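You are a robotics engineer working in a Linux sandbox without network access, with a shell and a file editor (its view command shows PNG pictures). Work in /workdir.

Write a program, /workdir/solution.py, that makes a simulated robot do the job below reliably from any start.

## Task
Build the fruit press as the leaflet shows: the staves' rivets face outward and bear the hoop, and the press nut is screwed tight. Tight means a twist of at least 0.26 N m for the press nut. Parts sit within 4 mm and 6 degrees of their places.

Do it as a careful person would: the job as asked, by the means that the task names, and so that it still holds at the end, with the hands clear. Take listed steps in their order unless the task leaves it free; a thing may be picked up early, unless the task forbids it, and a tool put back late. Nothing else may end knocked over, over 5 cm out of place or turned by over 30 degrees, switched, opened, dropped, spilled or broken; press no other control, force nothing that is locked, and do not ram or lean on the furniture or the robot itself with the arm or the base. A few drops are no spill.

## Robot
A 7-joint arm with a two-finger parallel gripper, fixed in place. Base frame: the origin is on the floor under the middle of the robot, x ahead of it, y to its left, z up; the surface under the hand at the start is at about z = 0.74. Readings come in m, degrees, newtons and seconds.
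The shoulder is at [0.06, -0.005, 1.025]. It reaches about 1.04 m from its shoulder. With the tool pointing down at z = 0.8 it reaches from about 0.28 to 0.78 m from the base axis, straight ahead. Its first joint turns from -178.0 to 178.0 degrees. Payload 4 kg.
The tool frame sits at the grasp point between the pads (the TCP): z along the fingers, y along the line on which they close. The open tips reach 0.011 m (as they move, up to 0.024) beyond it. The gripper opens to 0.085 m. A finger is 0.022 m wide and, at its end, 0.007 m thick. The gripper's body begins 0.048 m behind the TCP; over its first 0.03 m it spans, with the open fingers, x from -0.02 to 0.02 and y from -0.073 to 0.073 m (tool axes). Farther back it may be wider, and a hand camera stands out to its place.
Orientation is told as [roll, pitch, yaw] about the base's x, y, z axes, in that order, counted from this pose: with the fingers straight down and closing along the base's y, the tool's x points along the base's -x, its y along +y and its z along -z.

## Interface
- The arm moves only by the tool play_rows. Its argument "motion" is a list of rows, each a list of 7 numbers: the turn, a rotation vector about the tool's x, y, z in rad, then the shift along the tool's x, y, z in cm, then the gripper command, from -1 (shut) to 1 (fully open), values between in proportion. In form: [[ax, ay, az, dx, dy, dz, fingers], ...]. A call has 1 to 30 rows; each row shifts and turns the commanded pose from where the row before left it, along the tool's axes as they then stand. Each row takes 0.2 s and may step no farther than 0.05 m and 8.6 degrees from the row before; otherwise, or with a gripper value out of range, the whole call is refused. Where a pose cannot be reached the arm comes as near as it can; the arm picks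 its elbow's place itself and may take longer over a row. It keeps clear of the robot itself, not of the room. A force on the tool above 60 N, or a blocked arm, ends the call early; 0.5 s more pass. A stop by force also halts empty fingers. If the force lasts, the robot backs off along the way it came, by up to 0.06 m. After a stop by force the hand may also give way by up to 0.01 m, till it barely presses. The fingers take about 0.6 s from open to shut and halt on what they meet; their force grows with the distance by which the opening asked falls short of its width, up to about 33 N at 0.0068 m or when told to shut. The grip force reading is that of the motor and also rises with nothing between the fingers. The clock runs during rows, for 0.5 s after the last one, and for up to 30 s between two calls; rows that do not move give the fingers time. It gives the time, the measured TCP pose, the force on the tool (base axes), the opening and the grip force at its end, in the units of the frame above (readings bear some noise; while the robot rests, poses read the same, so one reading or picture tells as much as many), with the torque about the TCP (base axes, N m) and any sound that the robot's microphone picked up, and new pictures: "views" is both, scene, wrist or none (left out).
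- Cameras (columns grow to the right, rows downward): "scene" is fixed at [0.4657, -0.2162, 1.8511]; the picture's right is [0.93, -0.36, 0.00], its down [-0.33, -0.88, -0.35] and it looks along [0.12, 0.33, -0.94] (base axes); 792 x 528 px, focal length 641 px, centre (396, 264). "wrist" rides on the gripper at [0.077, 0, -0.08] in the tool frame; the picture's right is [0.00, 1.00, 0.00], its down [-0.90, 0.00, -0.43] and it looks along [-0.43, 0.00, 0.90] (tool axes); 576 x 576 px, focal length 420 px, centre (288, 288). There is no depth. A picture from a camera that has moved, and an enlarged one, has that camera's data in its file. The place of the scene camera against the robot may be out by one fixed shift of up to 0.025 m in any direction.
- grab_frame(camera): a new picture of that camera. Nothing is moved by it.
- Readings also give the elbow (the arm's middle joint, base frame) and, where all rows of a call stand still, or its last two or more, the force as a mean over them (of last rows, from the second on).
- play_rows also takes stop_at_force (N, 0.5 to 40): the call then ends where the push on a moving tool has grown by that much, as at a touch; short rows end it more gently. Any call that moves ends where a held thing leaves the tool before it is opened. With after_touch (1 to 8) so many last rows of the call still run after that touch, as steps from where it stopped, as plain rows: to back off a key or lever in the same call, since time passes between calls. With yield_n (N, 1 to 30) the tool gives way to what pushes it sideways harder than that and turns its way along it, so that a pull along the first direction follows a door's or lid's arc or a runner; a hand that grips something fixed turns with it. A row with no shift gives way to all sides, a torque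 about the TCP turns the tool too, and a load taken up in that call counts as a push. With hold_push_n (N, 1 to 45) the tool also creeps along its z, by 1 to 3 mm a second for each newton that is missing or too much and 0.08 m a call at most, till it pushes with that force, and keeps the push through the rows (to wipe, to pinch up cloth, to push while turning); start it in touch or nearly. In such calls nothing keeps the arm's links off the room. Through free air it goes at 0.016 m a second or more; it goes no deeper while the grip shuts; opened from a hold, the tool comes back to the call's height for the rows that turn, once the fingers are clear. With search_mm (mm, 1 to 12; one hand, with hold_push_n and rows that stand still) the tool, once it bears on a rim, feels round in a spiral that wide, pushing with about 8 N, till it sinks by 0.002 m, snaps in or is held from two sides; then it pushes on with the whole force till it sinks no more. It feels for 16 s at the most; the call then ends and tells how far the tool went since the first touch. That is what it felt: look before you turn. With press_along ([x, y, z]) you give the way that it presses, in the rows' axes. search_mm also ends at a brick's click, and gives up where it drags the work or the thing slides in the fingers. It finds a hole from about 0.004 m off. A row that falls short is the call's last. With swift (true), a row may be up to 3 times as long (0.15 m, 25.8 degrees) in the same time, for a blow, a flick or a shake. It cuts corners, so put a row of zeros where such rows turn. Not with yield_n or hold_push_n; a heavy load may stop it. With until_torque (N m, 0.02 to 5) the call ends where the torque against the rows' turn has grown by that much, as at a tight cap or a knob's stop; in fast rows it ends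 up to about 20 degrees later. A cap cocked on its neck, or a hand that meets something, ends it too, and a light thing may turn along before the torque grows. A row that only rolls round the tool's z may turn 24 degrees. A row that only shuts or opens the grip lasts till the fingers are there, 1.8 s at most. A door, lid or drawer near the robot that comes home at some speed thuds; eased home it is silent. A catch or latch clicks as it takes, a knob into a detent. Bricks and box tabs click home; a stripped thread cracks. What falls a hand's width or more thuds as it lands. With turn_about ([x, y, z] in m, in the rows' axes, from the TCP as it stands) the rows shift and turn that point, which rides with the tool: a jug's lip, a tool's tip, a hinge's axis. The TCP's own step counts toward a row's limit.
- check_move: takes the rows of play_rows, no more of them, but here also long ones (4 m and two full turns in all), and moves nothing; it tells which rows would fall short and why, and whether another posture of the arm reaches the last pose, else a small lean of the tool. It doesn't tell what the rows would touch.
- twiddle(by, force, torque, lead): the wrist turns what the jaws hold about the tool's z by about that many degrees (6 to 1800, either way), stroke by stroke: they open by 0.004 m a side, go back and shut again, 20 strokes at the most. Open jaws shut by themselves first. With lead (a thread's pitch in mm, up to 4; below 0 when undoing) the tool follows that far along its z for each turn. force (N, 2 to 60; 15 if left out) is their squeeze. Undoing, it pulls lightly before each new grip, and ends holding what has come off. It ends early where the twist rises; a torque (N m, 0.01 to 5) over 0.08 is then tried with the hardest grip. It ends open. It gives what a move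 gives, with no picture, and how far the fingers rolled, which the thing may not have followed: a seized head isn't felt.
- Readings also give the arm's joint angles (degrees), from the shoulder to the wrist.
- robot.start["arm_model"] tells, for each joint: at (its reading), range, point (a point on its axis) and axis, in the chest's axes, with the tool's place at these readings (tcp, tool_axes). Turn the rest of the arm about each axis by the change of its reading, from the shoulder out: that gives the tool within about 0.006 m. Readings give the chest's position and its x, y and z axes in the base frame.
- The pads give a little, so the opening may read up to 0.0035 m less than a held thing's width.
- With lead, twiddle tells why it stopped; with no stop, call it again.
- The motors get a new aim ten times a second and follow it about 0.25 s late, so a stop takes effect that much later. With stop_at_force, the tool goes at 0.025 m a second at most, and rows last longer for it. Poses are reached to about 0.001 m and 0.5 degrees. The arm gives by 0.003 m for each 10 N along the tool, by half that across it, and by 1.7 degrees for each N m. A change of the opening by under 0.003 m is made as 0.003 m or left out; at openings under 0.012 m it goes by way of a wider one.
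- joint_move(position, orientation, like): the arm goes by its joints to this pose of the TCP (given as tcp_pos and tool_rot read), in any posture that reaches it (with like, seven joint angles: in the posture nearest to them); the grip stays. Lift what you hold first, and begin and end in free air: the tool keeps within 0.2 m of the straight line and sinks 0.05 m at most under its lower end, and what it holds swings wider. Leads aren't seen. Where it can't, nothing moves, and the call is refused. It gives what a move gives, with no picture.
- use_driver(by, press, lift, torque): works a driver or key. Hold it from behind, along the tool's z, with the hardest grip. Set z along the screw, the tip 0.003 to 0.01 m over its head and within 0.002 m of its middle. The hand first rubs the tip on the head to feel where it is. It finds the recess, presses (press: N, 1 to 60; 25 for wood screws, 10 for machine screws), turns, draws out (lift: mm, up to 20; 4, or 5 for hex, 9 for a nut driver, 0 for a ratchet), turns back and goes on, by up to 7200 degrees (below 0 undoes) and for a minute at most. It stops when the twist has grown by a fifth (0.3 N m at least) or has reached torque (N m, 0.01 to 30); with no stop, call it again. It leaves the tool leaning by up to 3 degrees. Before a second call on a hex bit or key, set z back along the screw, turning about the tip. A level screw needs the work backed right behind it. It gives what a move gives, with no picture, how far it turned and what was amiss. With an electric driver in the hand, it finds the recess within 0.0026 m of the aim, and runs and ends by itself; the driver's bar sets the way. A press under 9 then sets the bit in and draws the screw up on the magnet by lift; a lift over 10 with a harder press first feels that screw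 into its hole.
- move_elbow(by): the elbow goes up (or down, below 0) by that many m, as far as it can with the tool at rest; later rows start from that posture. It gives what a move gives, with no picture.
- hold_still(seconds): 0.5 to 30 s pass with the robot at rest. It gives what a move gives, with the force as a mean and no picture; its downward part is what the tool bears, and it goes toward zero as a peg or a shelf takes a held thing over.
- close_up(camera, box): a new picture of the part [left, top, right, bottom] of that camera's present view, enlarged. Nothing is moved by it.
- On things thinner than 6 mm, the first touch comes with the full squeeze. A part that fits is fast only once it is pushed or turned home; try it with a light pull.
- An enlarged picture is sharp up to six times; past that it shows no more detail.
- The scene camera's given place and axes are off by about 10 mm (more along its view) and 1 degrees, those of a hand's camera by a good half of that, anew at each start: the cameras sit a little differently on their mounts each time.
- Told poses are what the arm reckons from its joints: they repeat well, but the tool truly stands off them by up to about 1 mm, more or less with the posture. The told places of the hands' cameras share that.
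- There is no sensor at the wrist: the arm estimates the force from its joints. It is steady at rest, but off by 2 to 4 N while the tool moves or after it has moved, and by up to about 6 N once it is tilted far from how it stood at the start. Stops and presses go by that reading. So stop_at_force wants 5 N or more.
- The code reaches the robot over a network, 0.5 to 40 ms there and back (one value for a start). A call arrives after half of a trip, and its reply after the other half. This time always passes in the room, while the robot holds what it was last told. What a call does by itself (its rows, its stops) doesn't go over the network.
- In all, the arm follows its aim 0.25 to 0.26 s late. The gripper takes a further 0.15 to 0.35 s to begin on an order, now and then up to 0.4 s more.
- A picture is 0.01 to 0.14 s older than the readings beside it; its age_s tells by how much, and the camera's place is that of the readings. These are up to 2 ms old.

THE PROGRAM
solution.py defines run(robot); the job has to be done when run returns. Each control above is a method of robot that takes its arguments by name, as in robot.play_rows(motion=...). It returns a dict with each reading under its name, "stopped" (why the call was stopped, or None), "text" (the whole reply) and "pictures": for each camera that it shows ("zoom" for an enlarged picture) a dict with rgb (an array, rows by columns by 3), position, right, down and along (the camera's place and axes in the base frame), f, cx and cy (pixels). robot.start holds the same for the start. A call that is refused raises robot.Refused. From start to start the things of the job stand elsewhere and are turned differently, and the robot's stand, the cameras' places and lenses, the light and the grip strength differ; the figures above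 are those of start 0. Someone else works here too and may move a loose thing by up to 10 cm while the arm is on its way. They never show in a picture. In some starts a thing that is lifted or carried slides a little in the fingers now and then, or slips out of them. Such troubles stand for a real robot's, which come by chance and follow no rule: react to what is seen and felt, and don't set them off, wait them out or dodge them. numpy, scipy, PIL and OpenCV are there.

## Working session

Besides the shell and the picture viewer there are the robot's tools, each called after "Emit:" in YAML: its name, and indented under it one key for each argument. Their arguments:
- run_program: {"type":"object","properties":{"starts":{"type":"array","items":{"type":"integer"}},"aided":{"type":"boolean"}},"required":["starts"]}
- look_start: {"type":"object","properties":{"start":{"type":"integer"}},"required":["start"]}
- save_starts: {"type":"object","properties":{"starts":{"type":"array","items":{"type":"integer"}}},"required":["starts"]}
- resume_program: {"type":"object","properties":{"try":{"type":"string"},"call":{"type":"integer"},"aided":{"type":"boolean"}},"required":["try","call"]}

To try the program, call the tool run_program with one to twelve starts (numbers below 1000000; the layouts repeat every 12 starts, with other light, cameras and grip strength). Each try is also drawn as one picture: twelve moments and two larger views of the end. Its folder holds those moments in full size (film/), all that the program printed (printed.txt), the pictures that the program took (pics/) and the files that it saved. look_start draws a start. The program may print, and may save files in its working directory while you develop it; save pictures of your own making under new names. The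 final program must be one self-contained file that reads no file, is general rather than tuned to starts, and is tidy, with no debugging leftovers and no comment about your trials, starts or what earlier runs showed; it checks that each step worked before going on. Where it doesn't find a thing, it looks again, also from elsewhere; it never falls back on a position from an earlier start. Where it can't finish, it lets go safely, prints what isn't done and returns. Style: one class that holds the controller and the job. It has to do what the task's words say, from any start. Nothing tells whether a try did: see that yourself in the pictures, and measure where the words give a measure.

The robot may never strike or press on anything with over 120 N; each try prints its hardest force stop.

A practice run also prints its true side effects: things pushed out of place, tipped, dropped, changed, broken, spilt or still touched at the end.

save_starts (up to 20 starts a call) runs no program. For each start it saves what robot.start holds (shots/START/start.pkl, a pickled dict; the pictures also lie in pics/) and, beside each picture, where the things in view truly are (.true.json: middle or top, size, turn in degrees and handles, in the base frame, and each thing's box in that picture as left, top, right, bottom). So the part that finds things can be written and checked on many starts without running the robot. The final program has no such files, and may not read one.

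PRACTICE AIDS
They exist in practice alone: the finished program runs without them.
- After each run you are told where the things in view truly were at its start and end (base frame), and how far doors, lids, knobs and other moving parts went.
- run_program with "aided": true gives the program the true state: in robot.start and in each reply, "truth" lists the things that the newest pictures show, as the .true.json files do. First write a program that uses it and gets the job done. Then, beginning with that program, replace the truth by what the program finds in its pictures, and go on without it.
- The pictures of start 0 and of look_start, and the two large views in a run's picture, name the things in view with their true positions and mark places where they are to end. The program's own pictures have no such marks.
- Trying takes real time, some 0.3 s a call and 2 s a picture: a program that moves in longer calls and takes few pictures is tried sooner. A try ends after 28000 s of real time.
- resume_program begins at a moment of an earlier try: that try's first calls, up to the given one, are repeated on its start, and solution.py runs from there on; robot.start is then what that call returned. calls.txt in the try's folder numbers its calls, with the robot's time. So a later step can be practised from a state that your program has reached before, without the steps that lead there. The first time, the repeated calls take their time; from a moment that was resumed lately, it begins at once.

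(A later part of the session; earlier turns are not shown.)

View /workdir/tmp/pv.png

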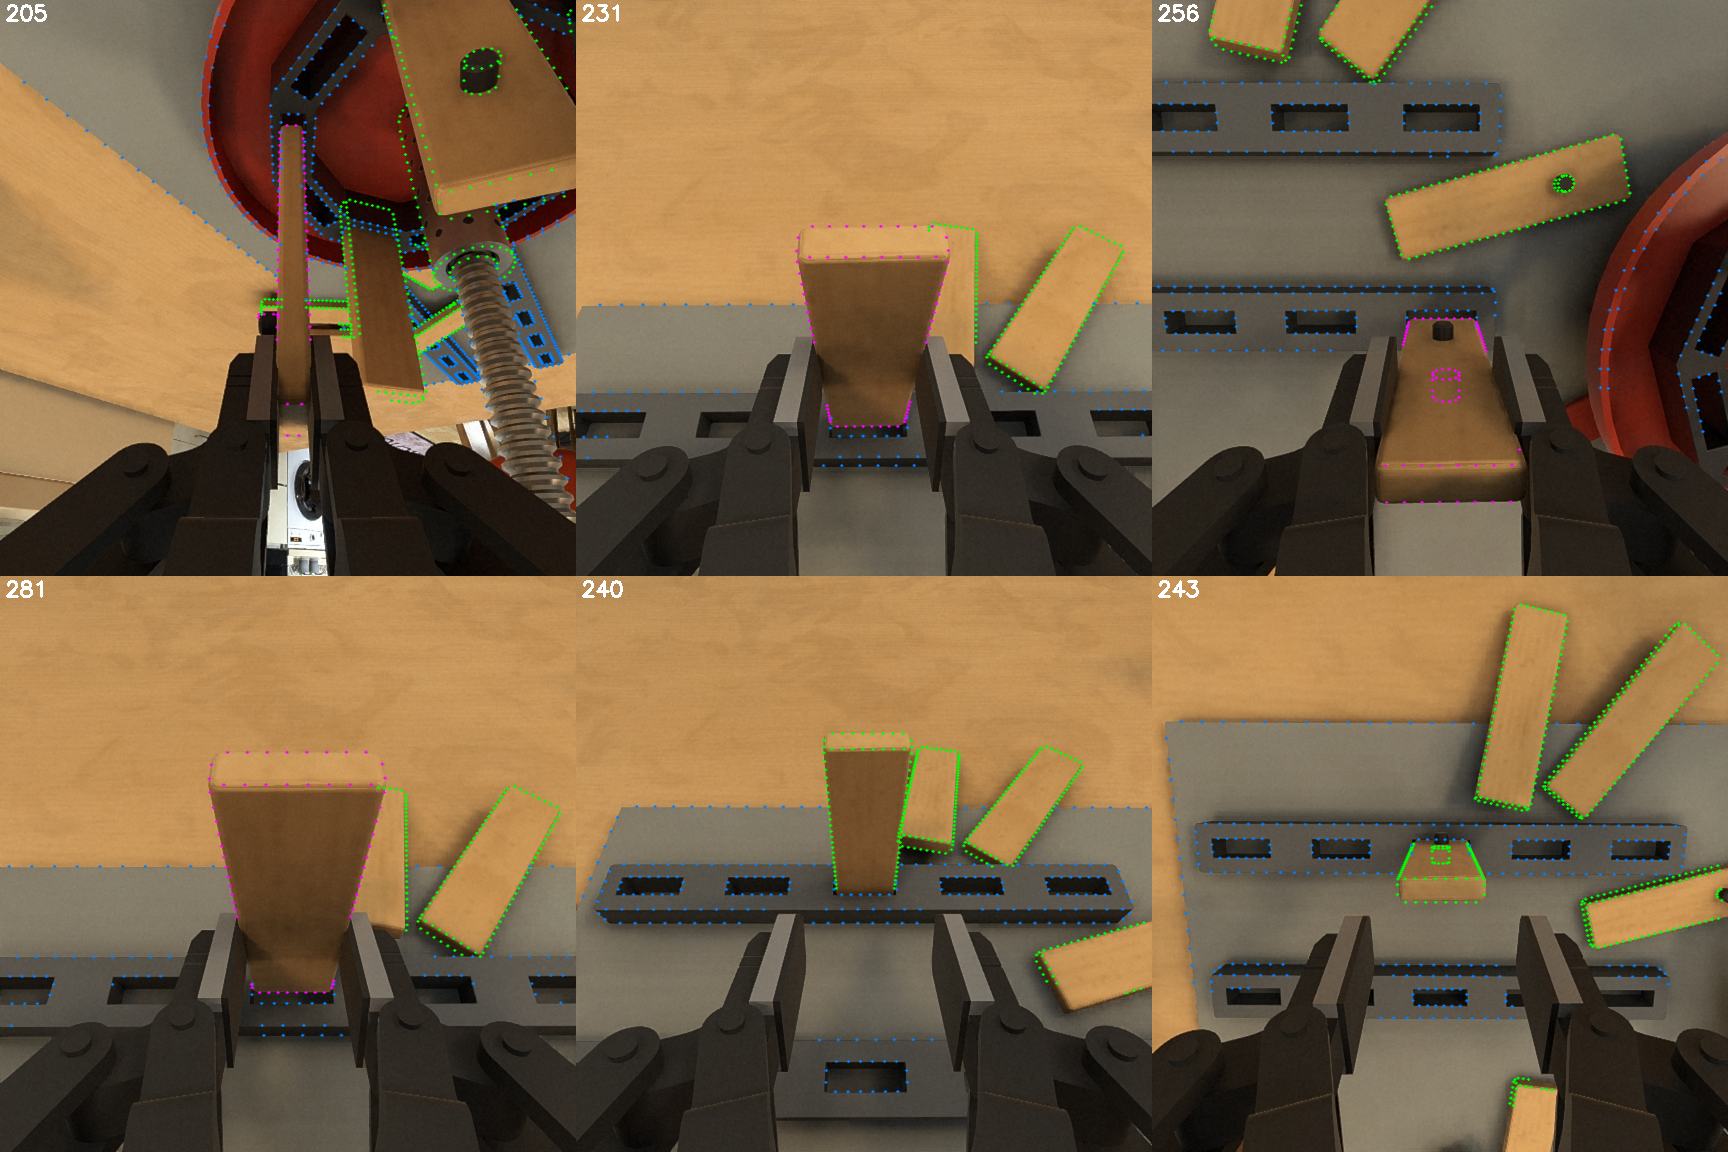

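```bash
cd /workdir; ls; wc -l src/* dev/*.py; cat src/10_math.py src/20_shapes.py src/25_things.py
```

```text
data
dev
mont.py
pics
runs
shots
solution.py
src
start0
tmp
    83 src/10_math.py
   102 src/20_shapes.py
   142 src/25_things.py
   204 src/30_vision.py
   123 src/32_search.py
    22 src/34_find.py
   360 src/36_parts.py
    92 src/40_arm.py
   188 src/45_grasps.py
   312 src/50_class.py
   215 src/55_plan.py
   167 src/60_act.py
    12 dev/b1.py
    56 dev/ba.py
     6 dev/build.py
    13 dev/d1.py
    13 dev/d2.py
    21 dev/d3.py
    17 dev/d4.py
    17 dev/d5.py
     9 dev/d6.py
    10 dev/d7.py
    12 dev/d8.py
    65 dev/ex_base.py
     6 dev/g1.py
    47 dev/geo.py
    16 dev/geo1.py
    28 dev/geo2.py
    30 dev/geo3.py
    16 dev/geo4.py
    44 dev/geo5.py
    53 dev/geo6.py
    16 dev/grip.py
    74 dev/harness.py
    34 dev/lib.py
    35 dev/p1.py
    15 dev/p2.py
    16 dev/p3.py
    11 dev/p4.py
    18 dev/pick.py
    19 dev/plot.py
    20 dev/pv.py
     5 dev/show.py
     9 dev/t0.py
     7 dev/t1.py
    41 dev/t_arm.py
    20 dev/t_prec.py
    22 dev/t_survey.py
    15 dev/t_under.py
     5 dev/v1.py
     8 dev/v2.py
     9 dev/v3.py
    10 dev/v4.py
    11 dev/v5.py
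    13 dev/v6.py
    12 dev/v7.py
  2946 total
import functools
import heapq
import itertools
from types import SimpleNamespace as Record

import cv2
import numpy as np
from scipy.spatial import cKDTree
from scipy.spatial.transform import Rotation

MM = 0.001
X, Y, Z = np.eye(3)
rad = np.radians


# ---------------------------------------------------------------- poses (4 x 4 matrices)

def unit(v):
    v = np.asarray(v, float)
    return v / np.maximum(np.linalg.norm(v, axis=-1, keepdims=True), 1e-12)


def pose(at=(0, 0, 0), axes=None):
    T = np.eye(4)
    T[:3, 3] = at
    if axes is not None:
        T[:3, :3] = axes
    return T


def shift(x=0.0, y=0.0, z=0.0):
    return pose((x, y, z))


def turn(axis, angle=1.0):
    return pose(axes=cv2.Rodrigues(np.asarray(axis, float) * angle)[0])


def frame(at, z, x):
    """The pose with this z axis whose x axis is as near to x as can be."""
    z = unit(z)
    y = unit(np.cross(z, x))
    return pose(at, np.column_stack([np.cross(y, z), y, z]))


def inv(T):
    return pose(-T[:3, :3].T @ T[:3, 3], T[:3, :3].T)


def apply(T, points):
    return np.asarray(points) @ T[:3, :3].T + T[:3, 3]


def rotvec(R):
    return Rotation.from_matrix(R[:3, :3]).as_rotvec()


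def nudged(T, twist):
    """T turned about its own origin by twist[:3] and shifted by twist[3:], both in the outer frame."""
    return pose(T[:3, 3] + twist[3:], turn(twist[:3])[:3, :3] @ T[:3, :3])


def apart(A, B):
    """Distance and angle between two poses."""
    return np.linalg.norm(A[:3, 3] - B[:3, 3]), np.linalg.norm(rotvec(A[:3, :3].T @ B[:3, :3]))


def heading(v):
    return np.arctan2(v[1], v[0])


def bearing(angle):
    return np.array([np.cos(angle), np.sin(angle), 0.0])


def lean(v):
    """Angle between a unit vector and the upward vertical."""
    return np.arccos(np.clip(v[2], -1, 1))


def dot(a, b):
    return np.einsum('...i,...i->...', a, b)


# ---------------------------------------------------------------- shapes (given in mm, kept in m)
# A shape has: wire, samples along its edges (point, tangent, the normals of both faces, rounding radius);
# rods and balls, whose outlines depend on the viewpoint; boxes and drums, the solids that hide things;
# and cloud, points on its skin that the hand has to keep away from.

def shape(wire=(), rods=(), balls=(), boxes=(), drums=(), cloud=()):
    return Record(wire=np.reshape(wire, (-1, 13)), rods=np.reshape(rods, (-1, 7)), balls=np.reshape(balls, (-1, 4)),
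                  boxes=np.reshape(boxes, (-1, 15)), drums=np.reshape(drums, (-1, 8)), cloud=np.reshape(cloud, (-1, 3)))


# For each table of a shape: the columns at which points start, and those at which directions start.
LAYOUT = {'wire': ([0], [3, 6, 9]), 'rods': ([0, 3], []), 'balls': ([0], []), 'boxes': ([0], [3, 6, 9]),
          'drums': ([0], [3]), 'cloud': ([0], [])}


def join(*shapes):
    return shape(**{key: np.concatenate([getattr(s, key) for s in shapes]) for key in LAYOUT}) if shapes else shape()


def only(s, *keys):
    return shape(**{key: getattr(s, key) for key in keys})


def placed(s, T):
    out = shape(**{key: getattr(s, key).copy() for key in LAYOUT})
    for key, (points, directions) in LAYOUT.items():
        table = getattr(out, key)
        for i in points + directions:
            table[:, i:i + 3] = table[:, i:i + 3] @ T[:3, :3].T + (T[:3, 3] if i in points else 0)
    return out


def spread(low, high, step):
    return np.linspace(low, high, int(np.ceil((high - low) / step)) + 1)


def edge(a, b, n1, n2, rounding=0.0, step=5.0):
    a, b, n1, n2 = np.array(a, float), np.array(b, float), unit(n1), unit(n2)
    count = max(2, int(round(np.linalg.norm(b - a) / step)))
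    points = a + np.outer((np.arange(count) + 0.8) / (count + 0.6), b - a) - rounding * (n1 + n2) / (1 + n1 @ n2)
    return shape(wire=np.c_[points * MM, np.tile(np.r_[unit(b - a), n1, n2, rounding * MM], (count, 1))])


def rim(radius, z, up=1, out=1, step=5.0, at=(0, 0)):
    """A circular edge between a level face (looking up or down) and a wall (looking out or in)."""
    count = max(12, int(round(2 * np.pi * radius / step / 4)) * 4)
    angles = (np.arange(count) + 0.5) * 2 * np.pi / count
    radial = np.c_[np.cos(angles), np.sin(angles), np.zeros(count)]
    return shape(wire=np.c_[(radial * radius + (*at, z)) * MM, np.cross(Z, radial), np.tile(Z * up, (count, 1)),
                            radial * out, np.zeros(count)])


def border(corners, z, out=1, rounding=0.0, step=5.0):
    """The edges of a level polygon (counter-clockwise) whose walls look out or in."""
    points = [np.r_[c, z] for c in corners]
    return join(*[edge(a, b, Z, out * np.cross(b - a, Z), rounding, step) for a, b in zip(points, points[1:] + points[:1])])


def rectangle(x, y, width, depth):
    return [(x + i * width / 2, y + j * depth / 2) for i, j in ((-1, -1), (1, -1), (1, 1), (-1, 1))]


def cuboid(xs, ys, zs, rounding=0.0, step=5.0):
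    low, high = np.array([xs, ys, zs], float).T
    middle, half, axes, edges = (low + high) / 2, (high - low) / 2, np.eye(3), []
    for k, i, j in itertools.product(range(3), (-1, 1), (-1, 1)):
        n1, n2 = i * axes[(k + 1) % 3], j * axes[(k + 2) % 3]
        centre = middle + (n1 + n2) * half
        edges.append(edge(centre - axes[k] * half, centre + axes[k] * half, n1, n2, rounding, step))
    grid = np.stack(np.meshgrid(*[spread(a, b, 5.0) for a, b in zip(low, high)]), -1).reshape(-1, 3)
    skin = grid[(np.abs(grid - middle) > half - 1e-6).any(1)]
    return join(*edges, shape(boxes=np.r_[middle * MM, axes.ravel(), (half - rounding / 2) * MM], cloud=skin * MM))


def block_of(xs, ys, zs):
    low, high = np.array([xs, ys, zs], float).T * MM
    return shape(boxes=np.r_[(low + high) / 2, np.eye(3).ravel(), (high - low) / 2])


def cylinder(radius, z0, z1, step=5.0, at=(0, 0)):
    skin = [(at[0] + r * np.cos(a), at[1] + r * np.sin(a), z)
            for r, z in [(radius, z) for z in spread(z0, z1, 5.0)] + [(r, z) for r in spread(0, radius, 6.0)[:-1] for z in (z0, z1)]
            for a in spread(0, 2 * np.pi, min(0.8, 5.0 / max(r, 1)))[1:]]
    body = shape(rods=np.array([*at, z0, *at, z1, radius]) * MM, cloud=np.array(skin) * MM,
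                 drums=[at[0] * MM, at[1] * MM, (z0 + z1) / 2 * MM, *Z, (z1 - z0) / 2 * MM, radius * MM])
    return join(body, rim(radius, z1, 1, 1, step, at), rim(radius, z0, -1, 1, step, at))


def bore(radius, z0, z1, step=3.0, at=(0, 0)):
    return join(rim(radius, z1, 1, -1, step, at), rim(radius, z0, -1, -1, step, at))


def ring_of(s, count):
    return join(*[placed(s, turn(Z, 2 * np.pi * k / count)) for k in range(count)])


def wall(inner, outer, z0, z1, count):
    """The solids and skin of a thin round wall."""
    half = np.tan(np.pi / count) * inner
    return ring_of(only(cuboid((-half, half), (inner + 0.3, outer - 0.6), (z0, z1)), 'boxes', 'cloud'), count)


# ---------------------------------------------------------------- the press, its parts and the hand
# The press's frame: origin in the middle of the socket ring's top, x along the board toward the washer's stand,
# y away from the spout. Every part's frame has its origin in the middle and z up as the part is fitted.

TABLE, BOARD, RACK_TOP = -69 * MM, -58 * MM, -42 * MM
BOARD_HALF = np.array([430, 165]) * MM
TABLE_FRONT, SOCKET_RADIUS = -209 * MM, 61.5 * MM
RACK_SLOTS = [(-273 + 56 * k, y) for y in (5, 95) for k in range(-2, 3)]
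RIVET = np.array([0, 7.5, 25]) * MM
NUT_BAR = 5 * MM


def decagon(apothem):
    return [bearing(np.pi / 5 * k)[:2] * apothem / np.cos(np.pi / 10) for k in range(10)]


RING = join(border(decagon(70.4), 0), border(decagon(52.6), 0, -1), ring_of(border(rectangle(0, 61.5, 30.8, 9.8), 0, -1), 10),
            rim(100, -6, step=8), rim(97, -6, out=-1, step=8), only(cylinder(7, -22, 154), 'rods', 'drums', 'cloud'))
RACKS = join(*[cuboid((-410, -136), (y - 14, y + 14), (-58, -42), 1, 8) for y in (5, 95)],
             *[border(rectangle(x, y, 32.5, 11), -42, -1) for x, y in RACK_SLOTS])
BOARD_EDGE = border(rectangle(0, 0, 860, 330), -58, step=12)
PRESS = join(RING, RACKS, BOARD_EDGE, cylinder(6.5, -58, -40, at=(-360, -95)), cuboid((368, 388), (-95, -55), (-58, -50), 1),
             shape(cloud=join(border(rectangle(0, 0, 860, 330), -58, step=4), edge((-700, -209, -69), (700, -209, -69), Z, -Y)).wire[:, :3]),
             ring_of(only(cuboid((-17, 17), (52.6, 70.4), (-22, 0)), 'cloud'), 10), wall(97, 100, -23, -6, 32),
             only(cylinder(94, -30, -22), 'drums', 'cloud'), only(cuboid((-5, 5), (-131, -98), (-32, -13)), 'boxes', 'cloud'),
             ring_of(only(join(cuboid((-12, 12), (92, 114), (-58, -50), 1), cuboid((-12, 12), (70, 92), (-58, -30), 1)), 'boxes', 'cloud'), 3),
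             block_of((-430, 430), (-165, 165), (-69, -58)), block_of((-800, 800), (-209, 500), (-100, -69)))

SLAT = cuboid((-15, 15), (-4.5, 4.5), (-55, 55), 1.7, 4)
BRICK = cuboid((-27, 27), (-11, 11), (-18, 18), 1.7, 4)
RIVET_HEAD = placed(cylinder(3.5, 4.5, 10.5, 2), shift(z=RIVET[2]) @ turn(X, -np.pi / 2))
NUT_ARM = join(only(placed(cylinder(5, 16, 46), shift(z=NUT_BAR) @ turn(Y, np.pi / 2)), 'rods', 'drums', 'cloud'),
               only(cylinder(8, -3, 13, at=(54, 0)), 'cloud'), shape(balls=np.array([54, 0, 5, 8.8]) * MM))
# What shows how a round part is turned.
MARKS = {'hoop': ring_of(cuboid((71, 98), (-6, 6), (-9, 9), 1.7, 4), 2), 'press nut': ring_of(NUT_ARM, 2),
         'plate': join(*[cylinder(3, -4, 3, 2, (x, y)) for x in (-15, 15) for y in (-32, 32)])}
SHAPES = {
    'drain tube': join(cylinder(13, -42.5, 42.5, 3), bore(7.7, -42.5, 42.5)),
    'stave': join(SLAT, RIVET_HEAD),
    'hoop': join(only(cylinder(72, -9, 9, 7), 'wire', 'rods'), bore(68.8, -9, 9, 7), wall(68.8, 72, -9, 9, 24), MARKS['hoop']),
    'plate': join(cylinder(54, -16, -4), cylinder(16, -4, 16, 3), bore(7.5, -16, 16), MARKS['plate']),
    'block': join(BRICK, *[bore(3.6, -18, 18, 2, (x, 0)) for x in (-15, 15)]),
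    'thrust disc': join(cylinder(29, -6, 6, 4), bore(7.4, -6, 6)),
    'washer': join(cylinder(18, -1.5, 1.5, 3), bore(7.6, -1.5, 1.5)),
    'press nut': join(cylinder(16, -15, 15, 3), bore(7.5, -15, 15), MARKS['press nut']),
}
COUNTS = {'drain tube': 1, 'stave': 10, 'hoop': 1, 'plate': 1, 'block': 2, 'thrust disc': 1, 'washer': 1, 'press nut': 1}
FINISHES = {'drain tube': 'dotted', 'stave': 'pale wood', 'hoop': 'red', 'plate': 'pale wood', 'block': 'brown wood',
            'thrust disc': 'iron', 'washer': 'brass', 'press nut': 'red'}


def circle(radius, z):
    return [radius * bearing(a) + z * Z for a in rad([0, 90, 180, 270, 45, 135, 225, 315])]


# Points that lie well inside a part's outline from wherever it is seen.
CORES = {kind: np.array(points) * MM for kind, points in {
    'drain tube': [(0, 0, z) for z in (-28, -14, 0, 14, 28)], 'stave': [(x, 0, z) for x in (-9, 9) for z in (-47, -16, 8, 47)],
    'hoop': circle(70.4, 3), 'plate': circle(44, -6), 'block': [(x, 0, z) for x in (-22, 0, 22) for z in (-9, 9)],
    'thrust disc': circle(19, 3), 'washer': circle(13, 1), 'press nut': circle(10, -3)}.items()}

FULL_OPENING = 85.2 * MM


def fingertip(opening):
    """How far the fingertips reach beyond the TCP."""
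    return np.sqrt((56.7 * MM) ** 2 - (opening / 2 - 5.5 * MM) ** 2) - 32 * MM


@functools.cache
def hand_shape(opening_mm):
    """The gripper with its cameras and the wrist, in the tool's frame."""
    pad, tip = opening_mm / 2, fingertip(opening_mm * MM) / MM
    crank = rad(38 - 0.48 * opening_mm)

    def link(a, b, half_width):
        a, b = np.array([0, *a]), np.array([0, *b])
        half = np.linalg.norm(b - a) / 2 + 4
        return placed(block_of((-half_width, half_width), (-6, 6), (-half, half)), frame((a + b) / 2 * MM, b - a, X))

    finger = join(block_of((-11, 11), (pad, pad + 7), (tip - 38, tip)), block_of((-7.5, 7.5), (pad + 7, pad + 13.5), (tip - 38, tip - 6)),
                  link((pad + 8, tip - 44), (pad + 27, tip - 49), 14), link((pad + 6, tip - 54), (13, -80), 19.5),
                  link((pad + 27, tip - 50), (30.6 + 32 * np.cos(crank), -85 + 32 * np.sin(crank)), 14))
    return join(ring_of(finger, 2), block_of((-20, 20), (-26, 26), (-70, -48)), block_of((-20, 20), (-44, 44), (-100, -64)),
                block_of((-14, 14), (-66, 66), (-96, -72)), block_of((-57, -32), (-15, 15), (-122, -80)),
                block_of((62, 98), (-15, 15), (-120, -82)), block_of((30, 75), (-8, 8), (-135, -100)),
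                block_of((25, 76), (-46, 46), (-172, -134)),
                shape(drums=[np.r_[0, 0, -0.148, Z, 0.050, 0.039], np.r_[0, 0, -0.275, Z, 0.077, 0.050]]))


def hand_at(opening):
    return hand_shape(int(round(min(opening, FULL_OPENING) / MM)))


def hand_in_view(opening):
    """The fingers and the palm, which the wrist camera sees."""
    return shape(boxes=hand_at(opening).boxes[:13])


def distances(points, solids):
    """From each point to the nearest of the solids; below zero inside one."""
    best = np.full(len(points), 9.0)
    if len(solids.boxes):
        axes = solids.boxes[:, 3:12].reshape(-1, 3, 3)
        over = np.abs(axes @ points.T - axes @ solids.boxes[:, :3, None]) - solids.boxes[:, 12:, None]
        best = (np.sqrt((np.maximum(over, 0) ** 2).sum(1)) + np.minimum(over.max(1), 0)).min(0)
    for drum in solids.drums:
        d = points - drum[:3]
        along = d @ drum[3:6]
        a, b = np.abs(along) - drum[6], np.sqrt(np.maximum(dot(d, d) - along ** 2, 0)) - drum[7]
        best = np.minimum(best, np.hypot(np.maximum(a, 0), np.maximum(b, 0)) + np.minimum(np.maximum(a, b), 0))
    return best


def corners(solids):
    """Points that span the solids."""
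    signs = np.array(list(itertools.product((-1, 1), repeat=3)))
    points = [box[:3] + (signs * box[12:]) @ box[3:12].reshape(3, 3) for box in solids.boxes]
    for drum in solids.drums:
        ring = [np.r_[bearing(a)[:2] * drum[7], z * drum[6]] for a in np.arange(12) * np.pi / 6 for z in (-1, 1)]
        points.append(apply(frame(drum[:3], drum[3:6], (0.8, 0.5, 0.3)), ring))
    return np.concatenate(points)


def ground(press, points):
    """Height of the board or the table under each point."""
    local = apply(inv(press), points)
    return press[2, 3] + np.where((np.abs(local[..., :2]) < BOARD_HALF).all(-1), BOARD, TABLE)


def clearance(solids, T, cloud, press, horizon=0.05):
    """How near the solids, set at the pose T, come to the cloud or the ground, up to the horizon."""
    if not hasattr(solids, 'span'):
        solids.span = corners(solids)
    span = apply(T, solids.span)
    gap = min(horizon, (span[:, 2] - ground(press, span)).min())
    near = cloud[((cloud > span.min(0) - horizon) & (cloud < span.max(0) + horizon)).all(1)]
    near = apply(inv(T), near)
    near = near[((near > solids.span.min(0) - horizon) & (near < solids.span.max(0) + horizon)).all(1)]
    return min(gap, distances(near, solids).min()) if len(near) else gap
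```

```bash
cd /workdir; cat src/30_vision.py src/32_search.py
```

```text
# ---------------------------------------------------------------- pictures

def make_view(picture, eye, hand=None, grey=0.0):
    """A picture with its camera's pose; hand holds the solids that ride along in front of the camera."""
    light = np.log(picture['rgb'].astype(np.float32) + 20.0)
    return Record(rgb=picture['rgb'], light=cv2.GaussianBlur(light, (0, 0), 0.7), f=picture['f'], eye=eye,
                  centre=np.array([picture['cx'], picture['cy']]) - 0.5, size=np.array(picture['rgb'].shape[1::-1]),
                  hand=hand or shape(), grey=grey, maps={})


def camera_pose(picture):
    return frame(picture['position'], picture['along'], picture['right'])


def project(view, points):
    local = (np.asarray(points) - view.eye[:3, 3]) @ view.eye[:3, :3]
    depth = np.maximum(local[..., 2], 1e-3)
    return local[..., :2] / depth[..., None] * view.f + view.centre, depth


def rays(view, pixels):
    flat = (np.asarray(pixels, float) - view.centre) / view.f
    return unit(np.concatenate([flat, np.ones(flat.shape[:-1] + (1,))], -1)) @ view.eye[:3, :3].T


def on_level(view, pixels, z):
    d = rays(view, pixels)
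    return view.eye[:3, 3] + d * ((z - view.eye[2, 3]) / np.minimum(d[..., 2], -1e-3))[..., None]


def within(view, pixels, margin=2):
    return ((pixels >= margin) & (pixels <= view.size - 1 - margin)).all(-1)


def zoom_box(view, point, radius):
    """The square of a picture that holds a ball of this radius round the point."""
    pixel, depth = project(view, point)
    half = int(np.clip(radius * view.f / depth, 50, view.size.min() // 2))
    u, v = np.clip(np.round(pixel), half, view.size - half)
    return [int(u - half), int(v - half), int(u + half), int(v + half)]


def sample(image, pixels):
    flat = np.asarray(pixels, np.float32).reshape(-1, 2)
    grid = np.pad(flat, ((0, -len(flat) % 256 or 256), (0, 0))).reshape(-1, 256, 2)
    values = cv2.remap(image, grid, None, cv2.INTER_LINEAR, borderMode=cv2.BORDER_REPLICATE)
    return values.reshape((-1,) + image.shape[2:])[:len(flat)].reshape(np.shape(pixels)[:-1] + image.shape[2:])


def hidden(points, eye, solids, skin=0.5 * MM):
    """Which points have one of the solids, less its outer skin, between them and the eye."""
    out = np.zeros(len(points), bool)
    if not len(points):
        return out
    d = points - eye
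    axis = unit(d.mean(0))
    cone, depth = np.arccos(np.clip(unit(d) @ axis, -1, 1)).max(), np.linalg.norm(d, axis=1).max()

    def in_line(centres, radii):
        far = np.linalg.norm(centres - eye, axis=1)
        off = np.arccos(np.clip((centres - eye) @ axis / far, -1, 1))
        return (far - radii < depth) & ((far < radii) | (off < cone + np.arcsin(np.minimum(radii / far, 1))))

    boxes = solids.boxes[in_line(solids.boxes[:, :3], np.linalg.norm(solids.boxes[:, 12:], axis=1))]
    if len(boxes):
        axes, half = boxes[:, 3:12].reshape(-1, 3, 3), boxes[:, 12:, None] - skin
        start = axes @ (eye - boxes[:, :3])[:, :, None]
        along = axes @ d.T + 1e-12
        a, b = (-half - start) / along, (half - start) / along
        out |= (np.maximum(np.minimum(a, b).max(1), 0) < np.minimum(np.maximum(a, b).min(1), 1)).any(0)
    for drum in solids.drums[in_line(solids.drums[:, :3], np.linalg.norm(solids.drums[:, 6:], axis=1))]:
        start, z, half, radius = eye - drum[:3], drum[3:6], drum[6] - skin, drum[7] - skin
        sz, dz = start @ z, d @ z + 1e-12
        a, b, c = dot(d, d) - dz * dz + 1e-12, d @ start - sz * dz, start @ start - sz * sz - radius * radius
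        root = np.sqrt(np.maximum(b * b - a * c, 0))
        t0, t1 = (-half - sz) / dz, (half - sz) / dz
        out |= np.maximum(np.maximum((-b - root) / a, np.minimum(t0, t1)), 0) < np.minimum(np.minimum((-b + root) / a, np.maximum(t0, t1)), 1)
    return out


def outline(s, eye):
    """The edge points of a shape that face the eye, their tangents, and the way to an edge's brighter side if known."""
    p, t, n1, n2, rounding = s.wire[:, :3], s.wire[:, 3:6], s.wire[:, 6:9], s.wire[:, 9:12], s.wire[:, 12:]
    look = unit(eye - p)
    f1, f2 = dot(look, n1), dot(look, n2)
    crease = np.minimum(f1, f2) > 0.08
    side = unit(np.cross(t, look))
    side *= np.sign(dot(side, n1 + n2))[:, None]
    bulge = np.where(crease[:, None], unit(n1 + n2), side)
    higher = (n1[:, 2] - n2[:, 2]) * crease
    brighter = (n1 - n2) * (np.sign(higher) * (np.abs(higher) > 0.5))[:, None]
    keep = np.maximum(f1, f2) > 0.12
    points, tangents = [(p + rounding * bulge)[keep]], [t[keep]]
    for rod in s.rods:
        length = np.linalg.norm(rod[3:6] - rod[:3])
        axis, count = (rod[3:6] - rod[:3]) / length, max(2, int(length / (5 * MM)))
        off = eye - rod[:3] - axis * ((eye - rod[:3]) @ axis)
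        if np.linalg.norm(off) > max(1.2 * rod[6], 0.2 * np.linalg.norm(eye - rod[:3])):
            near = rod[6] / np.linalg.norm(off)
            for sign in (-1, 1):
                out = unit(off) * near + sign * np.cross(axis, unit(off)) * np.sqrt(1 - near * near)
                points.append(rod[:3] + rod[6] * out + np.outer((np.arange(count) + 0.5) / count * length, axis))
                tangents.append(np.tile(axis, (count, 1)))
    for ball in s.balls:
        axes = frame(ball[:3], eye - ball[:3], (0.3, 0.5, 0.01))[:3, :3]
        radial = np.array([axes @ bearing(a) for a in np.arange(12) * np.pi / 6])
        points.append(ball[:3] + ball[3] * radial)
        tangents.append(np.cross(axes[:, 2], radial))
    points, tangents = np.concatenate(points), np.concatenate(tangents)
    return points, tangents, np.pad(brighter[keep], ((0, len(points) - keep.sum()), (0, 0)))


def trace(s, view, blockers=None):
    """Where the visible edges of a placed shape lie in a view."""
    eye = view.eye[:3, 3]
    points, tangents, brighter = outline(s, eye)
    pixels, depth = project(view, points)
    keep = within(view, pixels, 4) & (depth > 0.03)
    keep[keep] = ~hidden(points[keep], eye, s)
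    keep[keep] = ~hidden(points[keep], eye, view.hand, -2 * MM)
    if blockers is not None:
        keep[keep] = ~hidden(points[keep], eye, blockers)
    points, pixels, depth = points[keep], pixels[keep], depth[keep]
    along = unit(project(view, points + tangents[keep] * 1e-4)[0] - pixels)
    across = np.c_[-along[:, 1], along[:, 0]]
    sign = np.sign(np.round(dot(project(view, points + brighter[keep] * 1e-3)[0] - pixels, across), 6))
    return Record(points=points, pixels=pixels, along=along, across=across, sign=sign, scale=view.f / depth)


def edge_profiles(view, t, offsets):
    """Edge strength (0 to 1) across each traced point, at offsets given in pixels."""
    span = np.clip(0.8 * MM * t.scale, 1.0, 3.0)[:, None]
    steps = np.r_[offsets[0] - 1, offsets, offsets[-1] + 1]
    centre = t.pixels[:, None] + t.across[:, None] * steps[None, :, None]
    strips = sample(view.light, np.stack([centre + (t.along * span * k)[:, None] for k in (-2, -1, 0, 1, 2)]))
    slopes = strips[:, :, 2:] - strips[:, :, :-2]
    slope = slopes.mean(0)
    grey = slope.mean(-1)
    size = np.sqrt(grey ** 2 + 4 * slope.var(-1)) - 0.5 * slopes.mean(-1).std(0)
    size = np.maximum(size, 0) * np.where(grey * t.sign[:, None] < 0, 0.4, 1.0)
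    return size / (size + 0.06)


def nearest_edges(view, t, reach):
    """For each traced point: how far across it (m) the likeliest edge lies, and how clear that edge is."""
    width = max(2.5, reach * np.median(t.scale))
    offsets = np.arange(-int(width) - 2, int(width) + 3, dtype=float)
    strength = edge_profiles(view, t, offsets)
    middle = strength[:, 1:-1]
    peaks = middle * (middle >= strength[:, :-2]) * (middle > strength[:, 2:])
    best = np.argmax(peaks * np.exp(-0.5 * (offsets[1:-1] / width) ** 2), 1)
    rows = np.arange(len(best))
    left, top, right = (strength[rows, best + k] / (1 - strength[rows, best + k]) for k in range(3))
    fine = np.clip(0.5 * (right - left) / np.maximum(2 * top - left - right, 1e-6), -0.5, 0.5)
    return (offsets[best + 1] + fine) / t.scale, peaks[rows, best]


def ways_across(view, t):
    """The directions in space in which a shift moves each traced point across its edge."""
    return np.c_[t.across, -dot(t.across, (t.pixels - view.centre) / view.f)] @ view.eye[:3, :3].T


def edge_pulls(s, view, reach, blockers=None):
    """Traced points, the world directions in which their edges were found, the distances and the edges' clearness."""
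    t = trace(s, view, blockers)
    if len(t.points) < 3:
        return np.zeros((0, 3)), np.zeros((0, 3)), np.zeros(0), np.zeros(0)
    return t.points, ways_across(view, t), *nearest_edges(view, t, reach)


def robust_solve(J, misses, weights, stiffness, target, scale):
    """Least squares with a pull of each unknown toward its target; misses beyond the scale count less and less."""
    x = np.zeros(J.shape[1])
    for width in (2 * scale, scale, scale, scale):
        w = weights / (1 + ((misses - J @ x) / width) ** 2) ** 2 / scale ** 2
        x = np.linalg.solve((J.T * w) @ J + np.diag(stiffness), J.T @ (w * misses) + stiffness * target)
    return x


def fit(s, T, views, reaches=(3, 2, 1.2, 0.8), blockers=None, give=(0.3, 0.3, 0.3, 0.02, 0.02, 0.02), slack=0.3 * MM):
    """Moves a shape from the pose T till its edges lie on those of the views.

    reaches: how far (mm) each round looks for edges; give: how freely it turns about and shifts along x, y, z;
    slack: how far each camera's place may be out. Returns the pose and the share of the edges that were found."""
    start, found = T, 0.0
    s = only(s, 'wire', 'rods', 'balls', 'boxes', 'drums')
    for reach in reaches:
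        here = placed(s, T)
        pulls = [p for p in (edge_pulls(here, view, reach * MM, blockers) for view in views) if len(p[0])]
        if not pulls:
            return T, 0.0
        points, ways, misses, clear = (np.concatenate(column) for column in zip(*pulls))
        owner = np.repeat(np.arange(len(pulls)), [len(p[0]) for p in pulls])
        shifts = np.zeros((len(points), len(pulls), 3))
        shifts[np.arange(len(points)), owner] = ways
        J = np.c_[np.cross(points - T[:3, 3], ways), ways, shifts.reshape(len(points), -1)]
        back = np.r_[rotvec(start[:3, :3] @ T[:3, :3].T), start[:3, 3] - T[:3, 3], np.zeros(3 * len(pulls))]
        stiffness = np.r_[give, [slack] * 3 * len(pulls)] ** -2.0
        x = robust_solve(J, misses, clear ** 2, stiffness, back, 0.5 * reach * MM)
        T = nudged(T, x[:6])
        found = np.mean(np.minimum(clear / 0.5, 1) * np.exp(-0.5 * ((misses - J @ x) / (0.6 * MM)) ** 2))
    return T, found


def hand_mask(view):
    """True where the hand does not cover the picture."""
    if 'free' not in view.maps:
        grid = np.stack(np.meshgrid(np.arange(3, view.size[0], 6), np.arange(3, view.size[1], 6)), -1)
        covered = hidden(view.eye[:3, 3] + 3.0 * rays(view, grid).reshape(-1, 3), view.eye[:3, 3], view.hand, -2 * MM)
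        covered = cv2.dilate(covered.reshape(grid.shape[:2]).astype(np.uint8), np.ones((3, 3), np.uint8))
        view.maps['free'] = cv2.resize(1 - covered, tuple(view.size), interpolation=cv2.INTER_NEAREST)
    return view.maps['free']


def edge_field(view, blur):
    """Thinned edges as (cos, sin) of twice their normal's angle, weighted by clearness and spread by blur pixels."""
    if 'edges' not in view.maps:
        smooth = cv2.GaussianBlur(view.light, (0, 0), 0.6)
        grey = smooth.mean(2, keepdims=True)
        channels = np.concatenate([grey, 1.15 * (smooth - grey)], 2)
        gx, gy = (cv2.Sobel(channels, cv2.CV_32F, *order, scale=0.25) for order in ((1, 0), (0, 1)))
        field = cv2.GaussianBlur(np.stack([dot(gx, gx) - dot(gy, gy), 2 * dot(gx, gy)], -1), (0, 0), 0.7)
        size = np.sqrt(np.hypot(field[..., 0], field[..., 1]))
        angle = np.arctan2(field[..., 1], field[..., 0]) / 2
        grid = np.stack(np.meshgrid(*[np.arange(n, dtype=np.float32) for n in view.size]), -1)
        step = np.stack([np.cos(angle), np.sin(angle)], -1)
        ridge = (size >= sample(size, grid + step)) & (size > sample(size, grid - step))
        clear = np.maximum(size - 1.5 * np.median(size), 0)
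        weight = ridge * hand_mask(view) * clear / (clear + 0.03) / np.abs(step).max(-1) / (size ** 2 + 1e-9)
        view.maps['edges'] = (field * weight[..., None]).astype(np.float16)
    blur = max(1, round(blur))
    if blur not in view.maps:
        field = cv2.GaussianBlur(view.maps['edges'].astype(np.float32), (0, 0), blur) * np.float32(2.5 * blur)
        view.maps[blur] = field / np.maximum(np.hypot(field[..., :1], field[..., 1:]), 1)
    return view.maps[blur]


def support(view, points, tangents, tolerance):
    """How well an edge of the picture runs through each point along its tangent (0 to 1), and whether it is in view."""
    pixels, depth = project(view, points)
    along = project(view, points + tangents * 1e-3)[0] - pixels
    seen = within(view, pixels) & (sample(hand_mask(view), pixels) > 0)
    if not seen.any():
        return np.zeros(seen.shape), seen
    field = sample(edge_field(view, tolerance * view.f / np.median(depth[seen][::7])), pixels)
    x, y = along[..., 0], along[..., 1]
    agree = np.maximum(field[..., 0] * (y * y - x * x) - field[..., 1] * 2 * x * y, 0) / (x * x + y * y + 1e-12)
    return seen * agree ** 3 / (dot(field, field) + 1e-6), seen


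def rate(s, T, views, twists, tolerance, blockers=None, samples=70):
    """Edge support of a shape at T nudged by each of the twists."""
    here = placed(only(s, 'wire', 'rods', 'balls', 'boxes', 'drums'), T)
    turns = Rotation.from_rotvec(twists[:, :3]).as_matrix().transpose(0, 2, 1)
    total, count = np.zeros(len(twists)), np.full(len(twists), 10.0)
    for view in views:
        eye = view.eye[:3, 3]
        points, tangents, _ = outline(here, eye)
        keep = ~hidden(points, eye, here)
        if blockers is not None:
            keep[keep] = ~hidden(points[keep], eye, blockers)
        keep = np.flatnonzero(keep)[::max(1, keep.sum() // samples)]
        if len(keep):
            value, seen = support(view, (points[keep] - T[:3, 3]) @ turns + T[:3, 3] + twists[:, None, 3:], tangents[keep] @ turns, tolerance)
            total, count = total + value.sum(1), count + seen.sum(1)
    return total / count


def twist_grid(rx=(0,), ry=(0,), rz=(0,), x=(0,), y=(0,), z=(0,)):
    return np.stack(np.meshgrid(rx, ry, rz, x, y, z), -1).reshape(-1, 6).astype(float)


def best_of(s, T, views, twists, tolerance, blockers=None):
    scores = np.concatenate([rate(s, T, views, twists[i:i + 4000], tolerance, blockers) for i in range(0, len(twists), 4000)])
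    return nudged(T, twists[np.argmax(scores)]), scores.max()


def steps(limit, step):
    return np.arange(-round(limit / step), round(limit / step) + 1) * step


LEVEL = (1e-5, 1e-5, 0.3, 0.02, 0.02, 0.02)


def find_ring(view, T, radius):
    """The socket ring's pose in one view, up to a tenth of a turn, searched for within a radius of T."""
    coarse = join(rim(98.5, -6, step=14), rim(72, 0, step=14), rim(53.5, 0, step=14))
    T, _ = best_of(coarse, T, [view], twist_grid(x=steps(radius, 0.004), y=steps(radius, 0.004), z=steps(0.015, 0.015)), 0.003)
    toward = unit(view.eye[:3, 3] - T[:3, 3])
    twists = twist_grid(rz=rad(steps(18, 3)), x=steps(0.006, 0.002), y=steps(0.006, 0.002), z=steps(0.024, 0.006))
    twists[:, 3:] += np.outer(twists[:, 5], toward - Z)
    T, _ = best_of(RING, T, [view], twists, 0.0012)
    return fit(RING, T, [view], (2, 1.5, 1.2, 1.0, 0.8, 0.8), give=(0.02, 0.02) + LEVEL[2:], slack=1e-6)


def calibrate(s, T, views, mount, reaches):
    """Finds the camera's true mount on the hand and the level pose T of a shape that all the views show."""
    for reach in reaches:
        here, rows, misses, weights = placed(s, T), [], [], []
        for i, view in enumerate(views):
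            view.eye = view.tool @ mount
            points, ways, miss, clear = edge_pulls(here, view, reach * MM)
            shifts = np.zeros((len(points), len(views), 3))
            shifts[:, i] = ways
            axes = view.eye[:3, :3]
            rows.append(np.c_[np.cross(points - T[:3, 3], ways), ways, -np.cross(points - view.eye[:3, 3], ways) @ axes,
                              -ways @ axes, shifts.reshape(len(points), 3 * len(views))])
            misses.append(miss)
            weights.append(clear ** 2)
        stiffness = np.r_[LEVEL, [0.02] * 3, [0.01] * 3, [0.25 * MM] * 3 * len(views)] ** -2.0
        x = robust_solve(np.concatenate(rows), np.concatenate(misses), np.concatenate(weights), stiffness, 0, 0.5 * reach * MM)
        T, mount = nudged(T, x[:6]), mount @ nudged(np.eye(4), x[6:12])
    for view in views:
        view.eye = view.tool @ mount
        view.maps.clear()
    return T, mount


def rough_mount(views, rings, mount):
    """The mount under which the ring, found in each view alone, comes to lie in one place; and that place."""
    rows = [np.c_[np.eye(3), -view.eye[:3, :3]] for view in views]
    prior = np.c_[np.zeros((3, 3)), 0.05 * np.eye(3)]
    x = np.linalg.lstsq(np.concatenate(rows + [prior]), np.concatenate([ring[:3, 3] for ring in rings] + [np.zeros(3)]), rcond=None)[0]
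    yaw = np.angle(sum(np.exp(10j * heading(ring[:3, 0])) for ring in rings)) / 10
    return pose(x[:3]) @ turn(Z, yaw), mount @ shift(*x[3:])
```

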